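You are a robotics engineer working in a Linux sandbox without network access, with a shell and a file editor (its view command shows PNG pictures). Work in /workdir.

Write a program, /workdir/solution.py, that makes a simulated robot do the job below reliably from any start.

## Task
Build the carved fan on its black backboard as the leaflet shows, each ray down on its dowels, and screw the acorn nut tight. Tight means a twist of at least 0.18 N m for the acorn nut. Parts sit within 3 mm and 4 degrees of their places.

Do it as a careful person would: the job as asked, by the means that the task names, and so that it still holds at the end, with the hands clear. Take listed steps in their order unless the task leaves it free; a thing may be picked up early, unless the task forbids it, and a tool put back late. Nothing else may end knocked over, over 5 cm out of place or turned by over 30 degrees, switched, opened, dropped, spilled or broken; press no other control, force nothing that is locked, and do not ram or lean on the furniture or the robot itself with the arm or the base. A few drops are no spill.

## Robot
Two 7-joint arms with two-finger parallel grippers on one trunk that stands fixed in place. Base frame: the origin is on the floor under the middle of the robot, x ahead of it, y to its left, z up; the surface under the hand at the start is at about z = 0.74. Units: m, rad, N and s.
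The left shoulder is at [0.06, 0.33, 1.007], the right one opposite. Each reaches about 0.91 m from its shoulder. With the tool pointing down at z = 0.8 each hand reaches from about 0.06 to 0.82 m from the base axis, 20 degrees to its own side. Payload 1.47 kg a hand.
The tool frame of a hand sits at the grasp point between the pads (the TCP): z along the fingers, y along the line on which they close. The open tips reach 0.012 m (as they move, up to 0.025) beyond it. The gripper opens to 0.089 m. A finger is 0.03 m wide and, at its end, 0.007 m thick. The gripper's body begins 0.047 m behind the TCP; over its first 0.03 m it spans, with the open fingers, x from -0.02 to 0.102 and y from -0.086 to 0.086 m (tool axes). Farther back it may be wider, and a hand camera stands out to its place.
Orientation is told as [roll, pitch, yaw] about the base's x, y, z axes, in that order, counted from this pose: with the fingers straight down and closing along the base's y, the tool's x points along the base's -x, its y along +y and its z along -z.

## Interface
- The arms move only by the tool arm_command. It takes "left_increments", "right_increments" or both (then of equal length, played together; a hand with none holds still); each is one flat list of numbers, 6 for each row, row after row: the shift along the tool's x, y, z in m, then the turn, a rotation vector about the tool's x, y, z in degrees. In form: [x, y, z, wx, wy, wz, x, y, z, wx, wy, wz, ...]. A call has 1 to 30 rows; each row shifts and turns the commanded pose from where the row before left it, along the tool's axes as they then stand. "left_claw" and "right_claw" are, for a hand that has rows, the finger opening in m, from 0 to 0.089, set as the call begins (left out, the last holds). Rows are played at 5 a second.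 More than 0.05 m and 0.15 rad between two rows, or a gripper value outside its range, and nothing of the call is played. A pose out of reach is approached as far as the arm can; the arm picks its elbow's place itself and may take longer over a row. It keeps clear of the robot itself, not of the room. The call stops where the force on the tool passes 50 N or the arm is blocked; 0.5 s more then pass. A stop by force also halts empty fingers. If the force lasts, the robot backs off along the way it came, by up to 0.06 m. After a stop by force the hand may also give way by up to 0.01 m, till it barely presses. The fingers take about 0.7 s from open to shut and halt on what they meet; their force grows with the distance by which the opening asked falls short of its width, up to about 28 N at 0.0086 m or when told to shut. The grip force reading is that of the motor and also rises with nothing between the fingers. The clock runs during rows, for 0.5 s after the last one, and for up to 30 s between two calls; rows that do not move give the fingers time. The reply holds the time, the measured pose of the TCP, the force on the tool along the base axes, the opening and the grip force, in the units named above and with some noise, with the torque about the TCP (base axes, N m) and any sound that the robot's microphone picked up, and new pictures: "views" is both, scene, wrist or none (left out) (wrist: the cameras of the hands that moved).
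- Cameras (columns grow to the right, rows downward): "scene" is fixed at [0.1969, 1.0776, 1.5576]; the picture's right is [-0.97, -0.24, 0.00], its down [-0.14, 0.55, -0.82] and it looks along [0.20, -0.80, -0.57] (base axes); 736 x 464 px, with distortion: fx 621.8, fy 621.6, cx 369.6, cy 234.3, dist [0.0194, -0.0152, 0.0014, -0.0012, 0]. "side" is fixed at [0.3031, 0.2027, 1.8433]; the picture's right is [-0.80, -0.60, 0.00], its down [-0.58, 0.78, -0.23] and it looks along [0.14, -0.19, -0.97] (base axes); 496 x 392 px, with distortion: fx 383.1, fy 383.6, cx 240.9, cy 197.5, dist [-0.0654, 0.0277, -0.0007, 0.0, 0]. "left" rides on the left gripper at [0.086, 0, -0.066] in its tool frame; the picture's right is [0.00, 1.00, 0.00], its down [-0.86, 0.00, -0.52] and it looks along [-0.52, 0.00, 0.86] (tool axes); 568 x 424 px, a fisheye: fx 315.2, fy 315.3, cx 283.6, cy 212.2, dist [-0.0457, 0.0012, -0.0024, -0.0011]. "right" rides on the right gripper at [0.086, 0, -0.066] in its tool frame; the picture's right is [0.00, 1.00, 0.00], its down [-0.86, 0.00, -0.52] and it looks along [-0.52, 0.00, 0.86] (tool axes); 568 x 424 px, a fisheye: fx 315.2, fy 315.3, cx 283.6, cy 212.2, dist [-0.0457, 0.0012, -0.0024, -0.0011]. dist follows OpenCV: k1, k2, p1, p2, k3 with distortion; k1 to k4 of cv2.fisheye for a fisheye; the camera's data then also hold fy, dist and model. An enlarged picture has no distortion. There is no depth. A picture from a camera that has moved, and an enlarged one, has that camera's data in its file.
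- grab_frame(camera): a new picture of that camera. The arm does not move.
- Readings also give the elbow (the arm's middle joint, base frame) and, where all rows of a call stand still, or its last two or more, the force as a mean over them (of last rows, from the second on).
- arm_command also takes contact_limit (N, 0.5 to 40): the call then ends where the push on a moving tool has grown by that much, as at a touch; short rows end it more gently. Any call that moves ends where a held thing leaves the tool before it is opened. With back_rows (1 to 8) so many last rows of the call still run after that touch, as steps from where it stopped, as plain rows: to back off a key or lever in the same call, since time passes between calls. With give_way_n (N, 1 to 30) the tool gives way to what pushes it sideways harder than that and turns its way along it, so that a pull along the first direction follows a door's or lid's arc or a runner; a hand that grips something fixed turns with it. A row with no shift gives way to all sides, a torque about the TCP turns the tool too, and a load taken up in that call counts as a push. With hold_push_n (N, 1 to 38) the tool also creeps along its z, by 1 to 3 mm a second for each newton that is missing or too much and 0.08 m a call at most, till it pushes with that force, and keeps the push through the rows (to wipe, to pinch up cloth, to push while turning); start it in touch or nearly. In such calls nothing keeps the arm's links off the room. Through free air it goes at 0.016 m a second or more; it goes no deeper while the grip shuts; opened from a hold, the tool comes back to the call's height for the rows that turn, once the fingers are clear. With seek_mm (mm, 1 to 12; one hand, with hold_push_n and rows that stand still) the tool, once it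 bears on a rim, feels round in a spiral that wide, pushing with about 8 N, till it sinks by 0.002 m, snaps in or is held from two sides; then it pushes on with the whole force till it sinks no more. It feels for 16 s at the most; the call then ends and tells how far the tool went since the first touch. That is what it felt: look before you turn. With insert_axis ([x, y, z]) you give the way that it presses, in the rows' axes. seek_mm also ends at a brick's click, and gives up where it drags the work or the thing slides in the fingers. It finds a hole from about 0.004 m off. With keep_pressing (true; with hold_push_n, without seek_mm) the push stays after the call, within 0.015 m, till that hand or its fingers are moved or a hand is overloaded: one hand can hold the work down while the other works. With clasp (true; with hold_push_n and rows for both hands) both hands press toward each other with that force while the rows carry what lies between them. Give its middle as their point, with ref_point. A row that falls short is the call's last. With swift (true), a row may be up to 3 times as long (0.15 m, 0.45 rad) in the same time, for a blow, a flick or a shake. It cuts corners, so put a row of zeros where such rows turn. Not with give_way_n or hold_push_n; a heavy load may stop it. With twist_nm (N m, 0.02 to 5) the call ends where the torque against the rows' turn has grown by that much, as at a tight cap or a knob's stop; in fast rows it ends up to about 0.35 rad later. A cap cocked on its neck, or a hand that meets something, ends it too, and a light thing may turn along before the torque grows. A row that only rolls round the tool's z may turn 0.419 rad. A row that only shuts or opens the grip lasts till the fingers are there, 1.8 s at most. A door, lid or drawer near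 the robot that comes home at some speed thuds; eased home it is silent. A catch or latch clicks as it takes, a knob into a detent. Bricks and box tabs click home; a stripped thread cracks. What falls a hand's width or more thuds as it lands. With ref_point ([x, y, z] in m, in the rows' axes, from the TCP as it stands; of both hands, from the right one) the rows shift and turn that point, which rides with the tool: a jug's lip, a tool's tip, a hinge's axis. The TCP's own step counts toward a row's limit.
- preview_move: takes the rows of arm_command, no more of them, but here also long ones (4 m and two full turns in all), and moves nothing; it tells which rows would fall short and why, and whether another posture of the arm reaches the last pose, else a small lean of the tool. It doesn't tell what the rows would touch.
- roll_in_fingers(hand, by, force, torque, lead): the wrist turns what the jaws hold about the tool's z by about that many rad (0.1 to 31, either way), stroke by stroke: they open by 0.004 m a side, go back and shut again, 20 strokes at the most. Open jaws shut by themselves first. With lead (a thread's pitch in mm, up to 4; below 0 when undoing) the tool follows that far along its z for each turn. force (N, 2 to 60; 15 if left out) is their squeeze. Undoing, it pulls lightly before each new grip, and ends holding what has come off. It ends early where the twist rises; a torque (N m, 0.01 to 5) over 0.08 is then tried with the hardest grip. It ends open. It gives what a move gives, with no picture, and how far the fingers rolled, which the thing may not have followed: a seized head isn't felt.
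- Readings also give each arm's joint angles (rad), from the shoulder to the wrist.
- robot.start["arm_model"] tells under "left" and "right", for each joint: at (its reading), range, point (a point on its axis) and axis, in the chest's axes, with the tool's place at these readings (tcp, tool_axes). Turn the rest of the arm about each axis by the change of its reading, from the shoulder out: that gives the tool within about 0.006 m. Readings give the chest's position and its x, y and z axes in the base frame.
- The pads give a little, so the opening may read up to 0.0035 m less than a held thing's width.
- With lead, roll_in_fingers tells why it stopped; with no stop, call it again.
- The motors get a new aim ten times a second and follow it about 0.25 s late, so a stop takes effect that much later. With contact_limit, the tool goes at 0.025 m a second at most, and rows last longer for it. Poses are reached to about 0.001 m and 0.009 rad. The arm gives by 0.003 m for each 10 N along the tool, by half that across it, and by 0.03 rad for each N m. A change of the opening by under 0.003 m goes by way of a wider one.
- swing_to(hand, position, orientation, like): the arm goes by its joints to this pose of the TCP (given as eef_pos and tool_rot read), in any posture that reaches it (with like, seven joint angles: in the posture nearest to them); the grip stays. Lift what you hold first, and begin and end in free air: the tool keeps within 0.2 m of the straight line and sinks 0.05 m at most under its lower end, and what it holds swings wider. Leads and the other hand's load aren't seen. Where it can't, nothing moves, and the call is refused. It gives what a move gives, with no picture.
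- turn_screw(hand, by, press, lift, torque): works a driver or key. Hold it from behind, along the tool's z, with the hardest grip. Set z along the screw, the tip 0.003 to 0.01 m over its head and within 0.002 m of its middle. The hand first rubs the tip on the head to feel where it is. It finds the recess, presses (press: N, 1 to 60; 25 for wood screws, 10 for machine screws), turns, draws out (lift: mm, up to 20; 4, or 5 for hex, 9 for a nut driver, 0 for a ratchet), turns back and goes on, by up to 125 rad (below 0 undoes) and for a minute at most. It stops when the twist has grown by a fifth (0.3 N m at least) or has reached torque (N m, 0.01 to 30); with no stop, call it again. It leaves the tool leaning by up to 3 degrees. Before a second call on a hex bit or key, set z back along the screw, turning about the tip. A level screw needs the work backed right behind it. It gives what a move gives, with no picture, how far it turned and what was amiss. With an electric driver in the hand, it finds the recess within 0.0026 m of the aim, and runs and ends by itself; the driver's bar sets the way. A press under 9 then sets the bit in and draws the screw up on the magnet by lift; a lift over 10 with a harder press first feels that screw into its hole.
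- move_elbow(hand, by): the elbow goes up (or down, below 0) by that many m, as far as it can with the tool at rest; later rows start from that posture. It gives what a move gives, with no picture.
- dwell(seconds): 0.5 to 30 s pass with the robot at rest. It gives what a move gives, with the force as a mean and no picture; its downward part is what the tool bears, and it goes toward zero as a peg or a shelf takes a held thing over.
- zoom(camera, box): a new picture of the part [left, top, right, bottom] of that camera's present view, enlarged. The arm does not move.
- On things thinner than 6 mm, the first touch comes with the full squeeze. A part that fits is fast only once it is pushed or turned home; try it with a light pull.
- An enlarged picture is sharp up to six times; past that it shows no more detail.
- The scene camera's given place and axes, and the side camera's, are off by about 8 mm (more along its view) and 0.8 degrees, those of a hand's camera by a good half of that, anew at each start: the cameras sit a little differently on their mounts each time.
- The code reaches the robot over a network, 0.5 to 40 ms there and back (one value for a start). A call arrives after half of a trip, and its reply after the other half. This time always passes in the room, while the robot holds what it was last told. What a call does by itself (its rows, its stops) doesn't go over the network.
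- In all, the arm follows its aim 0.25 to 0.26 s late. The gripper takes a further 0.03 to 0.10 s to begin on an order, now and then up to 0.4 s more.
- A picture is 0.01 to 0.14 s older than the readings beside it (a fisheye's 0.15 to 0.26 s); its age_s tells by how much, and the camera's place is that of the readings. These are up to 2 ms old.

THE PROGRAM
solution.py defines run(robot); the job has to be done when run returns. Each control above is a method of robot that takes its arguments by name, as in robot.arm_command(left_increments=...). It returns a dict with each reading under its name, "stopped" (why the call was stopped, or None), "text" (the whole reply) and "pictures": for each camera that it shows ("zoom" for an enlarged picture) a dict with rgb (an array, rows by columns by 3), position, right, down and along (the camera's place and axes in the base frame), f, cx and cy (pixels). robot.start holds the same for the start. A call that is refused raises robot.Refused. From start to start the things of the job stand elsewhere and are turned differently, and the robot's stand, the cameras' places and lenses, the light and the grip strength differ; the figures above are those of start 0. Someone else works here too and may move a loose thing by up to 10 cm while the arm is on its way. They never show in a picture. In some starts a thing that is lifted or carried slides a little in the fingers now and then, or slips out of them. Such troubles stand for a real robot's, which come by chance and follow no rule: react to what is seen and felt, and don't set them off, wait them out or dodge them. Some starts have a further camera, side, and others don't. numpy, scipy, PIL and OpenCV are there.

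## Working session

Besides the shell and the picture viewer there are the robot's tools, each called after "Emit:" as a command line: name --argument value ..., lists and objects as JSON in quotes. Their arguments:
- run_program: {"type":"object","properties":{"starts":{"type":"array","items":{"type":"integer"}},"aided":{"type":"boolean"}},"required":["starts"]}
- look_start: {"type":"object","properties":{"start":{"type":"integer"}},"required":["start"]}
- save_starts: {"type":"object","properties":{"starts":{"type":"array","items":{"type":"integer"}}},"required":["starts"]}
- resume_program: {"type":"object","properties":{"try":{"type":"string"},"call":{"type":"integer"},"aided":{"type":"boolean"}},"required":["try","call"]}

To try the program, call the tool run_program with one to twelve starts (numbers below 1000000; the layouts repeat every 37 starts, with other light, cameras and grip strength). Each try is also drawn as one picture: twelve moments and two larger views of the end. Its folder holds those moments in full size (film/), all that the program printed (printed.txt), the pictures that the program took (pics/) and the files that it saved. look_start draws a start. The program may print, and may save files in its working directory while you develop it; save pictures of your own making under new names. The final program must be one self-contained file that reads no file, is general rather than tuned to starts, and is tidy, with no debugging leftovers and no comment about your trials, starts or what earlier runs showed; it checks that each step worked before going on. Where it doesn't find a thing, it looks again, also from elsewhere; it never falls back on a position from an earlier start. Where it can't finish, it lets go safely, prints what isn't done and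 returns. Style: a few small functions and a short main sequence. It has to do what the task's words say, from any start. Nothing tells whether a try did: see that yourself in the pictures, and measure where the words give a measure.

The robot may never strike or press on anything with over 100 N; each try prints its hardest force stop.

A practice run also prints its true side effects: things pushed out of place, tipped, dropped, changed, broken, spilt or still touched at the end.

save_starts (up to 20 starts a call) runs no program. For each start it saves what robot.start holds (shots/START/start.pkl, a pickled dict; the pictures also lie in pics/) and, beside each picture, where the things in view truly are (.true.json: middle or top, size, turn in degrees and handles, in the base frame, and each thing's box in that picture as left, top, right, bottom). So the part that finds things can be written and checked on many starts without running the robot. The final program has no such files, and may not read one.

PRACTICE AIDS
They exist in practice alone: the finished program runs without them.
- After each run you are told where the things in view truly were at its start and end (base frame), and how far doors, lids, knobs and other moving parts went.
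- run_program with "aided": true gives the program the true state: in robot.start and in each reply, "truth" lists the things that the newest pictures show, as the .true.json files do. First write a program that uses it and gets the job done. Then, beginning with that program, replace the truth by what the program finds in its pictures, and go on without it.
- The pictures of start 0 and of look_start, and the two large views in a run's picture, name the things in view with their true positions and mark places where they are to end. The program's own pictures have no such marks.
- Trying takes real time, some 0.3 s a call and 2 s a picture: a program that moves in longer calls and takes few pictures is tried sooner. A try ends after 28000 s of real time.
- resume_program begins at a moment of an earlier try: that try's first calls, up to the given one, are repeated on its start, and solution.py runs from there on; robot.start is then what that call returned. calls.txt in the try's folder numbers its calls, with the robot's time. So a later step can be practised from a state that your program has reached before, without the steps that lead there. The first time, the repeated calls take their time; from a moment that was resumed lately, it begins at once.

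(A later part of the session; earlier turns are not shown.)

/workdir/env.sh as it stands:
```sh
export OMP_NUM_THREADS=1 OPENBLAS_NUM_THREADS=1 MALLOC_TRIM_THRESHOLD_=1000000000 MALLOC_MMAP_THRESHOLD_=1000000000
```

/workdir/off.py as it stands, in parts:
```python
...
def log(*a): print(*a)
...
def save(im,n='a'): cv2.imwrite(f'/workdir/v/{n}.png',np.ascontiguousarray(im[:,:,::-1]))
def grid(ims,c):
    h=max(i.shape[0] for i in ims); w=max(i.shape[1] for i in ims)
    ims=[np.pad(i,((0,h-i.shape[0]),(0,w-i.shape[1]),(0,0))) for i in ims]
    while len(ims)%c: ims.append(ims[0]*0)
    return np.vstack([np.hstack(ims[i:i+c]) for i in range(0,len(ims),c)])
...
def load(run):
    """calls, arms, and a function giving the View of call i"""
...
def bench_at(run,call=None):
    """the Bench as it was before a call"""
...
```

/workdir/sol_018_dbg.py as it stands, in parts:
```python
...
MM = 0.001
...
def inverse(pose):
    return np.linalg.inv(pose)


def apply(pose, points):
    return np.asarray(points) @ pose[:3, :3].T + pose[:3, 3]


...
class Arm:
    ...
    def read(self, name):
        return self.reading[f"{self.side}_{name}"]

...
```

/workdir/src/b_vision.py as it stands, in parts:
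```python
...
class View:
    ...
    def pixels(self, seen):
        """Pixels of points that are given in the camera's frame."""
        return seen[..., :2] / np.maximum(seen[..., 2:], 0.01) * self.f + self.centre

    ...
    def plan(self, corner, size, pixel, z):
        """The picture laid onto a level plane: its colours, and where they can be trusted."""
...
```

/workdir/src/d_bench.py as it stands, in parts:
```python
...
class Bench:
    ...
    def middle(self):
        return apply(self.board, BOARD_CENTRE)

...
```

```bash
cd /workdir; cat src/e_plan.py src/f_act.py
```

```text
# ---------------------------------------------------------------- choosing how to take a part

RELEASE = 6 * MM                 # by which the fingers open to let go
REGRIP_COST = 2.5


@dataclass
class Move:
    cost: float
    arm: Arm
    pick: np.ndarray             # the tool's pose as the fingers shut
    opening: float               # of the fingers on the way there
    held: np.ndarray             # the part's pose in the tool's frame after that
    drop: np.ndarray = None      # the tool's pose for putting it down, where it needs a new grip


def grips(kind):
    """Ways to hold a part: their costs, the places gripped, and the tool's poses seen from there."""
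    nut, options = kind is NUT, []
    for x, flip, pitch in itertools.product(kind.grips, (0, 180)[:2 - nut],
                                            range(-20, 51, 10) if nut else range(-15, 36, 5)):
        place = shift(x, 0, kind.height / 2) @ turn(z=(flip + 90 * (kind is HUB)) * DEG)
        corner = np.sign(pitch) * 15 * MM
        tool = (shift(corner * (abs(pitch) / 45 - 1), 0, (2 + 3 * nut) * MM - kind.height / 2) @ turn(x=np.pi)
                @ turn(y=pitch * DEG) @ shift(corner, 0, -tip_depth(kind.width)))
        cost = abs(x - kind.grips[0]) / 0.06 + abs(pitch) / 50 + (pitch < 0) * 0.2 + flip / 600 * (kind is not HUB)
        options.append((cost, place, tool))
    return [np.array(column) for column in zip(*options)]


def liberties(kind):
    """Ways to come at a part askew, for the fingers to put right: cost, turn, opening and lost depth.
    A nut that is put down a little tipped rights itself; one that stays on its side is only brought nearer."""
    if kind is NUT:
        return [(abs(tip) / 15, turn(z=spin * DEG) @ turn(y=tip * DEG), kind.width + 0.014, 0)
                for spin in range(0, 360, 15) for tip in (0, 25, -25, 90, -90)]
    options = []
    for room, roll, yaw in itertools.product((6, 3), (0, 6, -6, 12, -12), (0, 15, -15, 30, -30)):
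        opening = kind.width / np.cos(yaw * DEG) + (30 * np.tan(abs(yaw) * DEG) + 2 * room) * MM
        cost = (6 - room) / 6 + abs(roll) / 12 + abs(yaw) / 15
        if opening < OPEN:
            options.append((cost, turn(z=yaw * DEG) @ turn(x=roll * DEG), opening, kind.width / 2 * abs(roll) * DEG))
    return options


def relief(bodies, corner, size, pixel, floor):
    """A map of the heights of some bodies."""
    heights = np.full(size[::-1], floor, np.float32)
    for body in sorted(bodies, key=lambda body: body[:, 2].max()):
        plan = np.round((body[:, :2] - corner) / pixel).astype(np.int32)
        cv2.fillConvexPoly(heights, cv2.convexHull(plan), max(floor, body[:, 2].max()))
    return heights


def covered(bodies):
    """The map of the table that shows where some bodies lie."""
    return relief(bodies, MAP_CORNER, MAP_SIZE, MAP_PIXEL, 0) > 0


def room(free):
    """How far each place on that map lies inside a free area."""
    return cv2.distanceTransform(np.uint8(free), cv2.DIST_L2, 3) * MAP_PIXEL


def effort(bench, arm):
    """A function that gives the cost of reaching down to tool poses. Whatever is not seen to be bare
    outside the area of the work is taken to rise steeply, and the hand is kept off it."""
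    clutter = cv2.morphologyEx(cv2.morphologyEx(1 - bench.plain, cv2.MORPH_CLOSE, disc(19)), cv2.MORPH_OPEN, disc(13))
    inside = room(clutter & ~covered([np.vstack(bench.seen_on_table)]))
    heights = TABLE + 0.06 * (inside > 0) + 1.7 * inside

    def cost(poses):
        hand = np.array([[0.115, 0, -0.047, 1], [0, 0.07, -0.047, 1], [0, -0.07, -0.047, 1]]) @ poses.swapaxes(-1, -2)
        cell = np.clip((hand[..., :2] - MAP_CORNER) / MAP_PIXEL, 0, np.subtract(MAP_SIZE, 1)).astype(int)
        depth = (heights[cell[..., 1], cell[..., 0]] - hand[..., 2]).max(-1)
        return arm.column_strain(poses) + np.clip(depth / 0.015, 0, 5)
    return cost


def intrusion(bodies, floor, middle, margin=1):
    """A function that tells how deep the hand reaches into some bodies at each of some tool poses."""
    corner = middle[:2] - 0.25
    heights = cv2.dilate(relief(bodies, corner, (500, 500), MM, floor), np.ones((2 * margin + 1, 2 * margin + 1)))

    def depth(poses, opening):
        fingers = [(x, side * (opening / 2 + out), tip_depth(opening) - back) for x, side, out, back in
                   itertools.product(np.linspace(-0.015, 0.015, 7), (1, -1), (0, 0.0035, 0.007), (0, 0.008, 0.016, 0.024))]
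        hand = np.array(fingers + list(itertools.product((-0.025, 0.06, 0.105), (-0.03, 0, 0.03), [-0.042])))
        points = hand @ poses[:, :3, :3].transpose(0, 2, 1) + poses[:, None, :3, 3]
        return (sample(heights, (points[..., :2] - corner) / MM, floor) - points[..., 2]).max(1)
    return depth


def pick_options(bench, part, arm):
    """For each grip, the best way for an arm to take a part as it lies."""
    costs, places, tools = grips(part.kind)
    depth = intrusion(bench.bodies(part), max(TABLE, part.body[:, 2].min()), part.place)
    moves, reaching = [Move(np.inf, arm, None, 0, None) for _ in costs], effort(bench, arm)
    for extra, skew, opening, lost in liberties(part.kind):
        picks = part.pose @ places @ skew @ tools
        gripped = picks @ inverse(places @ tools)
        rise = np.maximum(depth(picks, opening) + 0.5 * MM, 0)
        picks[:, 2, 3] += rise
        total = costs + extra + rise / 0.003 + 2 * (1 + picks[:, 2, 2]) + reaching(picks)
        for index, cost in enumerate(np.where(rise + lost < 8.5 * MM, total, np.inf)):
            if cost < moves[index].cost:
                moves[index] = Move(cost, arm, picks[index], opening, inverse(picks[index]) @ gripped[index])
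    return moves


def fouling(bench, seats, width, margin=1):
    """How deep the fingers reach into what is on the board, shut and letting go, at each of some tool poses."""
    depth = intrusion(bench.board_bodies(), TABLE, bench.middle, margin)
    return np.maximum(depth(seats, width), depth(seats, width + RELEASE))


def seat_costs(bench, slot, arm):
    """For each grip, what it costs an arm to set a part into its place."""
    _, places, tools = grips(slot.kind)
    goal = bench.board @ slot.pose
    if slot.kind is NUT:
        upright = tools[:, 2, 2] < -0.999
        return np.where(upright, arm.strain(arm.posed(goal[:3, 3], (0, 0), np.pi)), np.inf)
    seats = goal @ places @ tools
    blocked, narrow = (fouling(bench, seats, slot.kind.width, margin) > 0 for margin in (1, 5))
    return np.where(blocked, np.inf, arm.column_strain(seats) + 0.4 * narrow)


def seating(board, slot, arm):
    """The tool's pose that has the held part in its place; with the nut, it stands upright and free to roll."""
    place = board @ slot.pose
    if slot.kind is not NUT:
        return place @ inverse(arm.load.pose)
    upright = arm.posed(place[:3, 3], (0, 0), np.pi)
    return shift(*(place - upright @ arm.load.pose)[:3, 3]) @ upright


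def suits(bench, arm, seat):
    """Whether the part can go down to its place as it now sits in the fingers."""
    log("   fouling %.1f strain %.2f" % (1000 * fouling(bench, seat[None], arm.opening)[0], arm.strain(seat)))  #D
    return fouling(bench, seat[None], arm.opening)[0] < 2 * MM


def resting_pose(bench, arm):
    """The tool's pose that lays the held part flat on a free spot near by; None if there is none."""
    drops = free_spots(bench, arm.load) @ inverse(arm.load.pose)
    costs = effort(bench, arm)(drops) + norm(drops[:, :3, 3] - arm.pose[:3, 3])
    return drops[costs.argmin()] if np.isfinite(costs).any() else None


def free_spots(bench, part):
    """Poses on the table in which a part would lie flat with room for the fingers."""
    from_parts, from_edges = (0.06, 0.035) if part.kind is NUT else (0.022, 0.008)
    fitting = np.uint8((room(~covered(bench.bodies(part))) > from_parts) & (room(bench.plain) > from_edges)
                       & covered([np.vstack(bench.seen_on_table)]))
    places = np.argwhere(fitting[::8, ::8].T) * 8 * MAP_PIXEL + MAP_CORNER
    probes, spots = rim_probes(part.kind)[0], []
    for angle in range(0, 360, 30):
        pose = shift(z=TABLE) @ turn(z=angle * DEG) @ shift(*-part.kind.centre[:2])
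        if len(places):
            fits = sample(fitting, (places[:, None] + apply(pose, probes)[:, :2] - MAP_CORNER) / MAP_PIXEL).all(1)
            spots += [shift(*place) @ pose for place in places[fits]]
    return np.reshape(spots, (-1, 4, 4))


def plan_move(bench, part, slot, arms):
    """How one of some arms takes a part: for its place or, where no grip suits both ends, for a free spot."""
    seats = {arm: seat_costs(bench, slot, arm) for arm in bench.ready}
    picks = {arm: pick_options(bench, part, arm) for arm in arms}
    moves = [replace(move, cost=move.cost + seat) for arm in arms for move, seat in zip(picks[arm], seats[arm])
             if part.kind is not NUT or np.isfinite(move.cost) and move.pick[2, 2] < -0.999 and part.pose[2, 2] > 0.99]
    if min((move.cost for move in moves), default=np.inf) > REGRIP_COST:
        costs, places, tools = grips(part.kind)
        spots = free_spots(bench, part)
        drops = spots[:, None] @ places @ tools
        strains = {arm: effort(bench, arm)(drops) for arm in bench.ready}
        onward = np.min([(strains[arm] + costs + seats[arm]).min(1) for arm in bench.ready], axis=0)
        onward += REGRIP_COST + norm(spots[:, :3, 3] - bench.middle)
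        for arm in arms if len(spots) else []:
            for move, drop, total in zip(picks[arm], drops.swapaxes(0, 1), strains[arm].T + onward):
                moves.append(replace(move, cost=move.cost + total.min(), drop=drop[total.argmin()]))
    best = min(moves, key=lambda move: move.cost, default=None)
    return best if best and np.isfinite(best.cost) else None


# ---------------------------------------------------------------- taking and placing

def choose(bench, slot):
    """The part for a place and the move that takes it, with a thought for the twin place."""
    parts = sorted((part for part in bench.parts if part.kind is slot.kind), key=lambda part: -part.merit)
    twins = [other for other in bench.slots if other.kind is slot.kind and not other.filled and other is not slot]
    parts, slots = parts[:len(twins) + 1], [slot, *twins][:len(parts)]
    moves = [[plan_move(bench, part, place, bench.ready) for part in parts] for place in slots]
    best = linear_sum_assignment([[move.cost if move else 99 for move in row] for row in moves])[1][0]
    return parts[best], moves[0][best]


def take(bench, slot, attempt):
    """Look closely at a part and grip it. Returns the move that was made, or None."""
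    part, move = choose(bench, slot)
    arm, kind, bench.last_seen = move.arm if move else bench.nearest_arm(part.place), slot.kind, part.place
    log("take", kind.name, slot.angle, arm.side, part.place * 1000, *(("cost %.1f" % move.cost, "STAGE" * (move.drop is not None)) if move else ["NO MOVE STAGE"]))  #D
    bench.watch(arm, part.place, 0.2, arm.stance(move.pick)[1] if move else np.pi, attempt % 3 * 15 * DEG)
    above = arm.zoom(ring(0.1, *part.place[[2, 0, 1]]))
    bench.note(above, part.place)
    part = next((other for other in bench.parts if other.kind is kind and overlap(other, part)), None)
    move = part and plan_move(bench, part, slot, [arm])
    if not move or arm.travel(lifted(move.pick, 0.05), opening=move.opening + 0.02):
        log("  not there / no move", part is None)  #D
        return None
    fit = best_posture(part, [above, arm.zoom(part.body)], 1.9)
    log("  fit %.2f %.2f" % (fit.outline, fit.holes), apply(fit.pose, kind.centre) * 1000, "tilt %.0f" % (np.arccos(fit.pose[2, 2]) / DEG))  #D
    if fit.merit < 1.5:
        return None
    part.pose = fit.pose
    if kind is NUT and part.pose[2, 2] > np.cos(13 * DEG):
        part.pose = shift(*part.place - NUT.centre)
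    move = plan_move(bench, part, slot, [arm])
    if not move or not reach_down(arm, move):
        return None
    arm.squeeze(0)
    arm.load = Part(kind, inverse(arm.pose) @ lifted(arm.pose @ move.held, (move.pick - arm.pose)[2, 3]))
    log("  grip %.1f" % (arm.opening * 1000), "pitch %.0f" % (np.arcsin(inverse(move.held)[2, 0]) / DEG), "flip" * int(move.held[0, 0] < -0.1), "cost %.1f open %.0f" % (move.cost, move.opening * 1000), "STAGE" * (move.drop is not None))  #D
    if not arm.holding:
        let_go(arm, move.opening)
        return None
    bench.parts.remove(part)
    return move


def reach_down(arm, move):
    """Lower the open fingers round a part, gently. Tells whether they got deep enough."""
    if gap(arm.aim, lifted(move.pick, 0.05)) > 0.025 and arm.travel(lifted(move.pick, 0.05)):
        return False
    arm.glide([lifted(move.pick, 0.025)], 0.015, opening=move.opening)
    unloaded = np.array(arm.read("wrist_torque"))
    touched = arm.glide([lifted(move.pick, 0.012), move.pick], 0.004, contact_limit=5)
    log("  down", (arm.pose[:3, 3] - move.pick[:3, 3]) * 1000, "touched" * bool(touched))  #D
    if touched and 4.5 * MM < (arm.pose - move.pick)[2, 3] < 9.5 * MM:
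        step_off(arm, move, unloaded)
        touched = arm.glide([move.pick], 0.002, contact_limit=5)
        log("  down again", (arm.pose[:3, 3] - move.pick[:3, 3]) * 1000, "touched" * bool(touched))  #D
    deep = (arm.pose - move.pick)[2, 3] < 5.5 * MM
    if touched:
        arm.play([lifted(arm.aim, MM)])
    return deep


def step_off(arm, move, unloaded):
    """One finger stands on an edge beside the part: feel which, and shove the part away from the edge with it."""
    height = (arm.pose - move.pick)[2, 3]
    arm.play([lifted(arm.aim, -2 * MM)] * 3)
    across = arm.aim[:3, 1] * [1, 1, 0]
    side = np.sign((arm.read("wrist_torque") - unloaded) @ np.cross(across, [0, 0, 1]))
    log("  step off", across * side, (arm.read("wrist_torque") - unloaded) @ np.cross(across, [0, 0, 1]), arm.read("wrist_force"))  #D
    move.pick = shift(*-0.014 * side * across) @ move.pick
    arm.play(line(lifted(arm.aim, MM), lifted(move.pick, height - MM), 0.002), contact_limit=8)


def let_go(arm, opening):
    arm.squeeze(min(opening, OPEN))
    arm.load = None


def put_down(bench, move):
    """Lay the held part on the table, to be taken anew; if it has slipped out, note where."""
    arm = move.arm
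    for drop in (move.drop, resting_pose(bench, arm), move.pick):
        if drop is not None and arm.holding and not arm.travel(lifted(drop, 0.03)):
            arm.glide([lifted(drop, -0.01)], 0.003, contact_limit=3)
            if arm.pose[2, 3] < drop[2, 3] + 0.018:
                break
    part = Part(arm.load.kind, arm.pose @ arm.load.pose, 1.0)
    log("  put down" if arm.holding else "  LOST", part.place * 1000, arm.opening)  #D
    bench.last_seen = part.place
    if arm.holding:
        bench.parts.append(part)
    let_go(arm, part.kind.width + (0.016 if arm.holding else 0))


def sight(bench, arm, slot):
    """Measure the held part and the board in one picture. Returns the tool's pose for seating it, or None."""
    kind, held = slot.kind, arm.load.pose
    view = arm.zoom(np.vstack([*arm.load_bodies(), apply(bench.board @ slot.pose, kind.solid), bench.boss]))
    spread = (3, 1.5, 1.5, 1, 2, 0.1) if kind is NUT else (5, 1.5, 3, 1.5, 6, 4)
    fits = [fit_pose(part_edges(kind, held), [view], arm.pose, np.array([0, 0, 0.018]), spread, spans)
            for spans in ((4, 2.5, 1.5, 1, 0.6), (12, 8, 5, 4, 2.5, 1.5, 1, 0.6))]
    part = max(fits, key=lambda fit: fit.merit)
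    log("  sight part %.2f %.2f" % (part.outline, part.holes), part.change * ([1000] * 3 + [1 / DEG] * 3))  #D
    if not part.good:
        return None
    arm.load.pose = inverse(arm.pose) @ part.pose @ held
    board = bench.fit_board(view, arm.load_bodies())
    log("        board %.2f %d" % (board.outline, board.count), board.change * ([1000] * 3 + [1 / DEG] * 3))  #D
    if not board.good:
        bench.follow_board(arm)
        return None
    return seating(board.pose, slot, arm)


def line_up(arm, slot, goal):
    """Bring the holes just over their dowels' tips. Tells whether the way there was free."""
    tips = STUD_TOP if slot.kind in (HUB, NUT) else max(body[:, 2].max() for body in slot.pegs())
    over = lifted(goal, tips - slot.kind.level + 3 * MM)
    holes = apply(arm.load.pose, slot.kind.marks)
    if arm.glide([lifted(goal, arm.pose[2, 3] - goal[2, 3]), over], 0.005, contact_limit=4):
        return False
    for _ in range(3):
        log("   aim %.2f" % (1000 * norm((apply(arm.pose, holes) - apply(over, holes))[:, :2]).max()))  #D
        if norm((apply(arm.pose, holes) - apply(over, holes))[:, :2]).max() > 0.9 * MM:
            arm.glide([over], 0.001)
        else:
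            break
    return True


def lower(arm, goal):
    """Move straight down till the part bears. Tells whether it is in its seat, or the nut on its stud."""
    for limit in (5, 10):
        depth = arm.pose[2, 3] - goal[2, 3] + 3 * MM
        arm.play(line(arm.aim, lifted(arm.aim, -depth), 0.002), contact_limit=limit)
        height = arm.pose[2, 3] - goal[2, 3]
        log("  lowered", (arm.pose[:3, 3] - goal[:3, 3]) * 1000, rotation_vector(arm.pose @ inverse(goal)) / DEG, arm.reading[f"{arm.side}_wrist_force"], arm.reading[f"{arm.side}_wrist_torque"])  #D
        if arm.load.kind is NUT:
            return height < 10 * MM
        if not 1.5 * MM < height < 7 * MM:
            break
    return height < 3.5 * MM


def seat(bench, arm, slot):
    """Set the held part onto its dowels, feeling about if they don't take it. Tells whether it went down."""
    beside, above = slot.offset(bench.board, arm.pose @ arm.load.pose)
    if beside < 4 * MM and above < (10 if slot.kind is NUT else 3) * MM:
        return True
    height = STUD_TOP - slot.kind.level + (0.022 if slot.kind is NUT else 0.01)
    for x, y in ((0, 0), (0, 0), (0, 0), (1.3, 0), (-1.3, 0), (0, 1.3), (0, -1.3)):
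        hover = lifted(seating(bench.board, slot, arm), height)
        if gap(arm.aim, hover) < 0.06:
            arm.glide([lifted(arm.pose, max(hover[2, 3] - arm.pose[2, 3], 0)), hover], 0.006)
        else:
            arm.travel(hover)
        goal = sight(bench, arm, slot) if arm.holding else None
        if not arm.holding or goal is not None and not suits(bench, arm, goal):
            return False
        if goal is not None and line_up(arm, slot, goal @ shift(x * MM, y * MM)) and lower(arm, goal):
            return arm.holding
    return False


def measure(bench, arm, slot):
    """Look at a part that was let go in its place. Returns its pose and how far above its seat it is, or None."""
    body = apply(bench.board @ slot.pose, slot.kind.solid)
    view = arm.zoom(np.vstack([body, bench.boss]))
    board = bench.fit_board(view, [body])
    spread = (0.5, 0.5, 4, 1, 1, 0.1) if slot.kind is NUT else (2, 2, 4, 3, 3, 2)
    fit = fit_part(Part(slot.kind, board.pose @ slot.pose), [view], spread, (4, 2.5, 1.5, 1, 0.6))
    beside, above = slot.offset(board.pose, fit.pose)
    log("  inspect %.2f %.2f board %.2f %d" % (fit.outline, fit.holes, board.outline, board.count), np.array([beside, above]) * 1000, board.change * ([1000] * 3 + [1 / DEG] * 3))  #D
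    bench.last_seen = body.mean(0)
    return above if fit.outline > 0.5 and beside < 3 * MM else np.inf


def draw_back(arm):
    arm.glide([lifted(arm.pose, 0.045)], 0.012)
    arm.glide([shift(*-0.04 * arm.aim[:2, 0]) @ raised(arm.aim)], 0.02, opening=OPEN)


def release(bench, arm, slot):
    """Let go of a seated part and draw back. Tells whether it lies down in its place."""
    let_go(arm, arm.opening + RELEASE)
    draw_back(arm)
    return measure(bench, arm, slot) < 3 * MM


def screw(bench, arm, slot):
    """Turn the nut down its stud, looking between the turns. Tells whether it ended tight on the hub."""
    grip_height, arm.load = arm.load.pose[2, 3], None
    for by, twist in ((6, 0.27), (15, 0.27), (12, 0.27), (6, 0.27), (4, 0.26), (4, 0.24), (6, 0.22), (12, 0.21)):
        tight = arm.roll(by, twist)
        above = measure(bench, arm, slot)
        log("   tool", (arm.pose - bench.board @ slot.pose)[:3, 3] * 1000, grip_height * 1000, np.array(arm.stance(arm.pose)[0]) / DEG, "board", bench.board[:3, 3] * 1000, heading(bench.board[:2, 0]) / DEG)  #D
        if above == np.inf or tight and above < 2.5 * MM:
            draw_back(arm)
            return above < np.inf
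        point = apply(bench.board @ slot.pose, [0, 0, above + grip_height])
        arm.glide([arm.posed(point, (0, 0), arm.stance(arm.pose)[1])], 0.001)
    raise Trouble("the acorn nut did not come tight")


def fill(bench, slot):
    """Fetch a part and set it into its place, as often as it takes."""
    for attempt in range(10):
        if not any(part.kind is slot.kind for part in bench.parts):
            bench.search(slot.kind, bench.last_seen)
        move = take(bench, slot, attempt)
        try:
            if move and move.drop is None and seat(bench, move.arm, slot):
                slot.filled = (screw if slot.kind is NUT else release)(bench, move.arm, slot)
        finally:
            if move and move.arm.load:
                put_down(bench, move)
        if slot.filled:
            return
    raise Trouble(f"the {slot.kind.name} could not be set in its place")


def run(robot):
    bench = Bench(robot)
    BENCH.append(bench)  #D
    try:
        bench.survey()
        log("survey: missing", [kind.name for kind in bench.missing()], len(bench.parts))  #D
        for slot in bench.slots:
            fill(bench, slot)
    except (Trouble, robot.Refused) as trouble:
        print(f"Not done: {trouble}.")
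    bench.use(None)
```

```bash
cd /workdir; cat x_drop.py dbg.py rep.py off.py mk.sh ed.py; ls runs/019_start7
```

```text
def run(robot):
    bench=Bench(robot); BENCH.append(bench); bench.survey()
    rng=np.random.default_rng(int(abs(robot.start['left_eef_pos'][0]*1e4+robot.start['right_eef_pos'][1]*3e4)))
    _seat=globals()['seat']; done=set(); odd=rng.integers(2)
    def st(b,arm,slot):
        if slot in done or (b.slots.index(slot)%2!=odd and slot.kind not in (HUB,NUT)): return _seat(b,arm,slot)
        done.add(slot); goal=seating(b.board,slot,arm)
        goal=shift(*rng.uniform(-.05,.05,2))@goal@turn(z=rng.uniform(-.5,.5)); 
        arm.travel(raised(goal)); log('DROP',slot.kind.name,apply(inverse(b.board),apply(arm.pose@arm.load.pose,slot.kind.centre))*1000)
        arm.squeeze(slot.kind.width+.012); arm.squeeze(0); return False
    globals()['seat']=st
    fails=0
    for slot in bench.slots:
        try: fill(bench,slot)
        except Trouble as t:
            log('TROUBLE',t); print(t); fails+=1
            if fails==2: break
    bench.use(None)


# ---- development wrapper
import pickle as _pickle, time as _time, traceback as _tb
np.set_printoptions(precision=1,suppress=True,linewidth=220)
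BENCH=[]; _LOG=[]
def log(*a):
    _LOG.append('#%d '%(len(REC.calls)-1+REC.base)+' '.join('%.3f'%x if isinstance(x,float) else str(x) for x in a))
class _Rec:
    def __init__(s, robot):
        s._r=robot; s.start=RESUME[0] if 'RESUME' in globals() else robot.start; s.base=s.start.get('_base',0); s.Refused=robot.Refused; s.calls=[('start',{},s._slim(s.start))]; s.states={}
    def _slim(s,r):
        d=dict(r)
        if d.get('pictures'):
            d['pictures']={c:dict(p,rgb=cv2.imencode('.png',p['rgb'])[1]) if c not in('scene','side') else {k:v for k,v in p.items() if k!='rgb'} for c,p in d['pictures'].items()}
        return d
    def __getattr__(s,n):
        def f(**k):
            if BENCH and BENCH[0].board is not None:
                b=BENCH[0]; s.states[len(s.calls)]=dict(board=b.board.copy(),filled=[x.filled for x in b.slots],parts=[(p.kind.name,p.pose.copy(),p.merit) for p in b.parts],mounts=[a.mount for a in b.arms],stated=[a.stated_mount for a in b.arms],ready=[a.side for a in b.ready],loads=[a.load and (a.load.kind.name,a.load.pose.copy()) for a in b.arms])
            try: r=getattr(s._r,n)(**k)
            except s.Refused as e:
                s.calls.append((n,k,{'refused':str(e)})); log('REFUSED',n,e); raise
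            s.calls.append((n,k,s._slim(r)))
            if n not in('zoom','grab_frame','arm_command'): log(' *',n,k if n!='swing_to' else k['hand'],r.get('stopped'),{a:b for a,b in r.items() if not a.startswith(('left','right','chest','text','pictures','truth','stopped'))})
            elif r.get('stopped') and 'by as much as was asked' not in r['stopped']: log(' * STOP',r['stopped'])
            for a in r:
                if 'sound' in a or 'heard' in a or 'micro' in a: log(' * SOUND',a,r[a])
            return r
        return f
_run=run
def run(robot):
    global REC
    REC=_Rec(robot); t0=_time.time(); c0=_time.process_time()
    try: _run(REC)
    except Exception: print(_tb.format_exc()[-900:]); log(_tb.format_exc())
    finally:
        _pickle.dump(REC.calls,open('calls.pkl','wb')); _pickle.dump(REC.states,open('states.pkl','wb'))
        if BENCH: _pickle.dump(([a.mount for a in BENCH[0].arms],BENCH[0].board,BENCH[0].plain,BENCH[0].seen_on_table),open('cal.pkl','wb'))
        open('log.txt','w').write('\n'.join(_LOG)+'\n'); print('real %.0f cpu %.0f'%(_time.time()-t0,_time.process_time()-c0))
"""python rep.py 014 [starts]: anomalies of each try"""
import sys,glob,re
for d in sorted(glob.glob(f'/workdir/runs/{sys.argv[1]}_start*')):
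    if len(sys.argv)>2 and d.split('start')[1] not in sys.argv[2:]: continue
    L=open(d+'/log.txt').read().split('\n'); print('==',d.split('/')[-1],'takes',sum(' take ' in l for l in L),'sights',sum('sight part' in l for l in L),'swings',sum('swing_to' in l for l in L),'|',open(d+'/printed.txt').read().strip().replace('\n',' | ')[:300])
    cur=''; nut=False; rolled=0
    for l in L:
        n=[float(x) for x in re.findall(r'-?\d+\.?\d*',l.split(' ',1)[1] if ' ' in l else '')]; show=False
        if ' take ' in l: cur=l; nut='acorn' in l; show='STAGE' in l
        elif 'calibrated' in l: show=n[-2]<.85
        elif 'survey' in l: show='[]' not in l or n[-1]!=15
        elif '  fit ' in l: show=n[0]<.8 or n[1]<.85
        elif '  down ' in l: show='touched' in l or max(map(abs,n))>3
        elif '  grip ' in l: show='STAGE' in l or min(abs(n[0]-w) for w in (28.4,34.5,54.3,27.3))>1.2
        elif 'sight part' in l: show=n[0]<.85 or n[1]<.8 or max(map(abs,n[2:5]))>4 or max(map(abs,n[5:]))>5
        elif '   board ' in l: show=n[0]<.62 or n[1]<33 or max(map(abs,n[2:]))>2.5
        elif 'fouling' in l: show=n[0]>.5
        elif ' aim ' in l: show=n[0]>2.5
        elif 'lowered' in l: show=not 4.5<n[2]<8.6 if nut else n[2]>1.5
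        elif 'inspect' in l: show=n[0]<.8 or n[2]<.6 or n[4]>1.9 or (not nut and not -3<n[5]<1.8) or max(map(abs,n[-6:]))>2.5
        elif ' tool [' in l: show=False
        elif 'roll_in' in l:
            show='None' not in l; rolled+=n[-2]; l=l.split()[0]+' tight after %.1f rad, twist %s; then %s'%(rolled,n[2],L[L.index(l)+1].split('[')[1][:-2])
        elif 'swing_to' in l or not l: show=False
        else: show=True
        if show:
            if cur and cur!=l: print('  ',' '.join(cur.split()[:12])[:90])
            cur=''; print('     ',re.sub(' +',' ',l).replace('; the commanded pose is now the measured one','')[:190])
import pickle,json,time,glob,sys
exec(''.join(open(f).read() for f in sorted(glob.glob('/workdir/src/*.py'))))
def log(*a): print(*a)
BENCH=[]
np.set_printoptions(precision=2,suppress=True,linewidth=200)
class R:
    class Refused(Exception): pass
def robot_of(s):
    r=R(); r.start=pickle.load(open(f'/workdir/shots/{s}/start.pkl','rb')); return r
def draw(view,edges,pose,span=0.001,scale=2,hidden_by=(),im=None):
    if im is None:
        im=np.clip(view.rgb*1.0,0,255); im=(im/255)**0.7*255; im[view.blind>0]=im[view.blind>0]*.7+[60,0,0]
        im=cv2.resize(im.astype(np.uint8),None,fx=scale,fy=scale,interpolation=cv2.INTER_CUBIC)
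    tc=inverse(view.pose)@pose
    rows,goal,pixel,found=match_edges(edges,view,tc,span,hidden_by)
    if len(rows):
        px=view.pixels(apply(tc,rows[:,:3]))
        for p,g,f in zip(px,goal,found):
            q=lambda a:tuple(np.round((a+.5)*scale-.5).astype(int))
            if f: cv2.circle(im,q(g),0,(255,255,0),-1)
            cv2.circle(im,q(p),1,(0,255,0) if f else (255,0,0),-1)
    return im
def save(im,n='a'): cv2.imwrite(f'/workdir/v/{n}.png',np.ascontiguousarray(im[:,:,::-1]))
def grid(ims,c):
    h=max(i.shape[0] for i in ims); w=max(i.shape[1] for i in ims)
    ims=[np.pad(i,((0,h-i.shape[0]),(0,w-i.shape[1]),(0,0))) for i in ims]
    while len(ims)%c: ims.append(ims[0]*0)
    return np.vstack([np.hstack(ims[i:i+c]) for i in range(0,len(ims),c)])
def truth(s):
    T={}
    for c in ['scene','left','right','side']:
        try: d=json.load(open(f'/workdir/shots/{s%37}/pics/000_{c}.true.json'))
        except: continue
        for t in d['things']: T[(t['name'],tuple(t['centre']))]=t
    return list(T.values())
def unslim(r):
    if r.get('pictures'):
        r=dict(r,pictures={c:dict(p,rgb=cv2.imdecode(p['rgb'],1)) if 'rgb' in p else p for c,p in r['pictures'].items()})
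    return r
def load(run):
    """calls, arms, and a function giving the View of call i"""
    C=pickle.load(open(f'/workdir/runs/{run}/calls.pkl','rb'))
    r=R(); r.start=unslim(C[0][2]); arms={h:Arm(r,h) for h in('left','right')}
    try:
        m,board=pickle.load(open(f'/workdir/runs/{run}/cal.pkl','rb'))[:2]; arms['left'].mount,arms['right'].mount=m
    except Exception: board=None
    def view(i):
        n,k,rep=C[i]; a=arms[k['camera']]
        a.reading=next(C[j][2] for j in range(i,-1,-1) if 'left_width' in C[j][2])
        return View(list(unslim(rep)['pictures'].values())[0],a)
    return C,arms,view,board
def bench_at(run,call=None):
    """the Bench as it was before a call"""
    C,arms,view,_=load(run); S=pickle.load(open(f'/workdir/runs/{run}/states.pkl','rb')); cal=pickle.load(open(f'/workdir/runs/{run}/cal.pkl','rb'))
    call=max(k for k in S if call is None or k<=call); st=S[call]
    b=Bench(arms['left'].robot); b.arms=list(arms.values()); b.board=st['board']; K={k.name:k for k in PLATES+[NUT]}
    for s,f in zip(b.slots,st['filled']): s.filled=f
    b.parts=[Part(K[n],p,m) for n,p,m in st['parts']]; b.ready=[arms[s] for s in st['ready']]; b.plain,b.seen_on_table=cal[2:]
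    for a,l in zip(b.arms,st['loads']):
        a.load=l and Part(K[l[0]],l[1]); a.reading=next(C[j][2] for j in range(call-1,-1,-1) if 'left_width' in C[j][2]); a.aim=a.pose
    return b,C,view
#!/bin/bash
# ./mk.sh [dbg [extra files]]
cd /workdir
if [ "$1" = dbg ]; then shift; cat src/*.py "$@" dbg.py > solution.py; else cat src/*.py | grep -v '#D$' > solution.py; fi
python -m py_compile solution.py && wc -l solution.py
def sub(f,a,b,n=1):
    s=open(f).read(); assert a in s,(f,a); open(f,'w').write(s.replace(a,b,n))
A,B,B2,C,D,Ee,F=['src/'+x+'.py' for x in 'a_geometry b_vision b_vision2 c_arm d_bench e_plan f_act'.split()]
cal.pkl
calls.pkl
calls.txt
film
film.png
log.txt
pics
printed.txt
solution.py
states.pkl
```

```bash
cd /workdir; for s in 7 19 34 16 5; do echo == $s; grep -E 'DROP|TROUBLE|step off|down again' runs/019_start$s/log.txt | cut -c1-150; done
```

```text
== 7
#74 DROP shortest walnut ray [ 12.8 -99.6  75.9]
#104   step off [-1.  0. -0.] -0.059 [-0.2, 0.3, 3.4]
#106   down again [ 0.7 -0.3  1.4] 
#129 DROP short walnut ray [ 104.2 -124.8   77.7]
#181 DROP long walnut ray [121.1 -14.4  81. ]
#230 DROP short lime ray [ 18.6 101.1  78. ]
#277 DROP middle cherry ray [86.  69.5 78.4]
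#588 TROUBLE the middle cherry ray could not be set in its place
#612 DROP long lime ray [67.2 16.4 79.7]
#770 TROUBLE the long lime ray could not be set in its place
== 19
#53 DROP shortest walnut ray [62.8 78.8 80.5]
#116 DROP short walnut ray [69.4 37.5 80.7]
#300 TROUBLE no short walnut ray was found
#309 DROP long walnut ray [137.7   2.7  81.4]
#510 TROUBLE the long walnut ray could not be set in its place
== 34
#54 DROP shortest walnut ray [-16.7  56.4  76.7]
#132 DROP short walnut ray [17.  55.3 79.4]
#209 TROUBLE the short walnut ray could not be set in its place
#244 DROP long walnut ray [113.1  86.3  77.3]
#613 TROUBLE the long walnut ray could not be set in its place
== 16
#71 DROP shortest walnut ray [ 68.7 -50.4  78.2]
#320 TROUBLE no shortest walnut ray was found
#350 DROP short walnut ray [ 89.9 -92.1  79.7]
#659 TROUBLE the short walnut ray could not be set in its place
== 5
#79 DROP shortest walnut ray [-20.5 -66.8  77.2]
#124 DROP short walnut ray [  84.2 -108.3   77.9]
#171 DROP long walnut ray [98.4 -3.5 77.6]
#242 DROP short lime ray [76.8 93.8 80.8]
#745 TROUBLE no short lime ray was found
#753 DROP middle cherry ray [49.8 50.1 79.4]
#1017 TROUBLE the middle cherry ray could not be set in its place
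```

```bash
cd /workdir; . env.sh; python - <<'E'
import cv2,numpy as np,glob
ims=[]
for s in (7,19,34,16,5):
    f=sorted(glob.glob(f'runs/019_start{s}/film/*'))
    print(s,[x.split('/')[-1] for x in f][-4:])
E
```

```text
7 ['08_899s.png', '09_1052s.png', '10_1296s.png', '11_1489s.png']
19 ['08_795s.png', '09_934s.png', '10_1093s.png', '11_1244s.png']
34 ['08_765s.png', '09_944s.png', '10_1104s.png', '11_1232s.png']
16 ['08_1081s.png', '09_1268s.png', '10_1562s.png', '11_1776s.png']
5 ['08_1226s.png', '09_1691s.png', '10_2098s.png', '11_2523s.png']
```

```bash
cd /workdir; sed -n '/^#277 DROP/,/^#588/p' runs/019_start7/log.txt | cut -c1-170 | head -70; python - <<'E'
import pickle
C=pickle.load(open('/workdir/runs/019_start7/calls.pkl','rb'))
print([(i,c[0]) for i,c in enumerate(C) if 277<=i<330 and c[0] in('zoom','grab_frame')])
E
```

```text
#277 DROP middle cherry ray [86.  69.5 78.4]
#279   LOST [653.8   0.4 838.9] 0.000
#280 take middle cherry ray 39 right [ 520.3 -328.2  755. ] cost 0.5 
#285   fit 0.88 0.86 [ 520.3 -328.3  754.8] tilt 6
#287   down [0.6 0.7 1.1] 
#288   grip 35.1 pitch 10  cost 0.5 open 46 
#290   sight part 0.99 1.00 [-0.2 -0.9 -1.6 -2.   0.6 -0.1]
#290         board 0.71 113 [-0.7 -0.6  0.7  0.1 -0.1 -0.2]
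#290    fouling -2.3 strain 0.00
#293   sight part 1.00 1.00 [ 0.6  0.2  0.6 -0.1 -4.8 -0.7]
#293         board 0.70 88 [ 0.2  0.1  1.1  0.1 -0.   0. ]
#293    fouling -1.8 strain 0.01
#296   sight part 0.98 1.00 [ 0.4 -0.1  0.3  0.3 -3.2 -0.1]
#296         board 0.70 85 [-0.2  0.   1.2  0.1 -0.  -0. ]
#296    fouling -1.4 strain 0.01
#299   sight part 1.00 1.00 [-0.6  0.   0.1  0.3 -2.1  0.1]
#299         board 0.72 77 [-0.1 -0.   1.3  0.1 -0.   0. ]
#299    fouling -1.5 strain 0.01
#302   sight part 1.00 1.00 [ 0.3 -0.   0.6  0.5 -1.3  0.1]
#302         board 0.74 77 [ 0.2  0.2  1.1  0.1 -0.   0. ]
#302    fouling -1.8 strain 0.01
#305   sight part 1.00 1.00 [ 0.6  0.2 -0.2  0.5 -1.5  0.2]
#305         board 0.75 77 [-0.1 -0.3  1.3  0.  -0.  -0.1]
#305    fouling -1.4 strain 0.00
#308   sight part 1.00 1.00 [-0.2 -0.   0.4  0.3  0.1  0.1]
#308         board 0.61 58 [-0.1  0.2  0.8  0.   0.   0. ]
#308    fouling -1.5 strain 0.00
#311   put down [603.9 163.6 756.7] 0.034
#312 take middle cherry ray 39 left [603.9 163.6 756.7] cost 0.3 
#314  * swing_to left None {'t': 674.8}
#318   fit 0.98 1.00 [603.6 163.5 755.2] tilt 0
#320   down [-1.2 -1.1 -0.2] 
#321   grip 34.6 pitch 5  cost 0.3 open 46 
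#323   sight part 1.00 1.00 [ 1.8  0.1  0.1 -0.2 -0.1  0.1]
#323         board 0.72 166 [ 1.1  0.1  0.2  0.2 -0.1  0.3]
#323    fouling -2.3 strain 0.01
#326   sight part 1.00 1.00 [-0.6  0.1 -0.1 -0.  -0.2 -0. ]
#326         board 0.70 158 [-0.2  0.   0.2  0.2 -0.1 -0. ]
#326    fouling -2.2 strain 0.01
#329   sight part 1.00 1.00 [ 0.5 -0.1 -0.3 -0.  -0.1 -0.1]
#329         board 0.79 181 [ 0.4  0.   0.4  0.3 -0.2 -0.1]
#329    fouling -2.0 strain 0.01
#332   sight part 0.98 1.00 [-0.  -0.1  0.4 -0.1 -0.1  0. ]
#332         board 0.68 135 [-0.2  0.2  0.6  0.2 -0.1  0. ]
#332    fouling -2.4 strain 0.01
#335   sight part 1.00 1.00 [-0.2  0.6  0.1 -0.  -0.  -0. ]
#335         board 0.77 177 [ 0.3 -0.2  0.5  0.2 -0.1 -0.1]
#335    fouling -2.4 strain 0.01
#338   sight part 1.00 1.00 [ 0.1 -0.3 -0.4  0.  -0.   0.1]
#338         board 0.66 148 [ 0.   0.1  0.6  0.2 -0.1  0.1]
#338    fouling -2.1 strain 0.01
#341   sight part 1.00 1.00 [-0.1  0.   0.1  0.1  0.  -0.1]
#341         board 0.70 166 [ 0.   0.   0.5  0.2 -0.2  0. ]
#341    fouling -2.1 strain 0.01
#344   put down [685.  131.4 755.7] 0.035
#345 take middle cherry ray 39 left [685.  131.4 755.7] cost 0.5 
#350   fit 1.00 1.00 [685.2 131.4 755.5] tilt 1
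#352   down [ 0.6 -0.2  0.7] 
#353   grip 34.5 pitch 10  cost 0.5 open 46 
#355   sight part 1.00 1.00 [-0.8  0.2 -0.1  0.6  0.3 -0. ]
#355         board 0.57 91 [-0.4 -0.6  0.5  0.  -0.  -0.3]
#355    fouling -3.0 strain 0.02
#358   sight part 0.98 1.00 [ 0.2  0.3  0.   0.1 -1.3  0.1]
#358         board 0.66 107 [ 0.2 -0.   0.4  0.1  0.   0. ]
#358    fouling -2.6 strain 0.03
#361   sight part 0.98 1.00 [-0.4 -0.2  0.1  0.2 -1.2  0.1]
#361         board 0.57 90 [-0.5 -0.2  0.5  0.  -0.   0. ]
#361    fouling -2.4 strain 0.04
#364   sight part 1.00 1.00 [ 0.4  0.2  0.5  0.1 -0.8 -0. ]
#364         board 0.59 94 [0.6 0.2 0.6 0.  0.  0. ]
[(283, 'zoom'), (285, 'zoom'), (290, 'zoom'), (293, 'zoom'), (296, 'zoom'), (299, 'zoom'), (302, 'zoom'), (305, 'zoom'), (308, 'zoom'), (316, 'zoom'), (318, 'zoom'), (323, 'zoom'), (326, 'zoom'), (329, 'zoom')]
```

```bash
cd /workdir; . env.sh; cat > t_x.py <<'E'
exec(open('off.py').read())
import re
ims=[]
for s in (7,19,34,16,5):
    L=open(f'runs/019_start{s}/log.txt').read().split('\n')
    C,arms,view,_=load(f'019_start{s}')
    drops=[int(l.split()[0][1:]) for l in L if 'DROP' in l]
    for d in drops:
        nxt=[i for i in range(d,len(C)) if C[i][0] in('zoom','grab_frame')]
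        b,_,_=bench_at(f'019_start{s}',d)
        # first picture that shows the board middle
        for i in nxt:
            v=view(i); p=v.pixels(apply(inverse(v.pose),b.middle[None]))[0]; h,w=v.rgb.shape[:2]
            if 0.2*w<p[0]<.8*w and .1*h<p[1]<.75*h: break
        rgb,seen=v.plan(b.middle[:2]-.2,(400,400),MM,.77)
        im=((np.clip(rgb,0,255)/255)**.7*255*seen[...,None]).astype(np.uint8)
        cv2.putText(im,f'{s} d{d} i{i}',(5,15),0,.5,(0,255,0)); ims.append(im)
save(grid(ims,5))
E
python t_x.py
```

```text
(no output)
```

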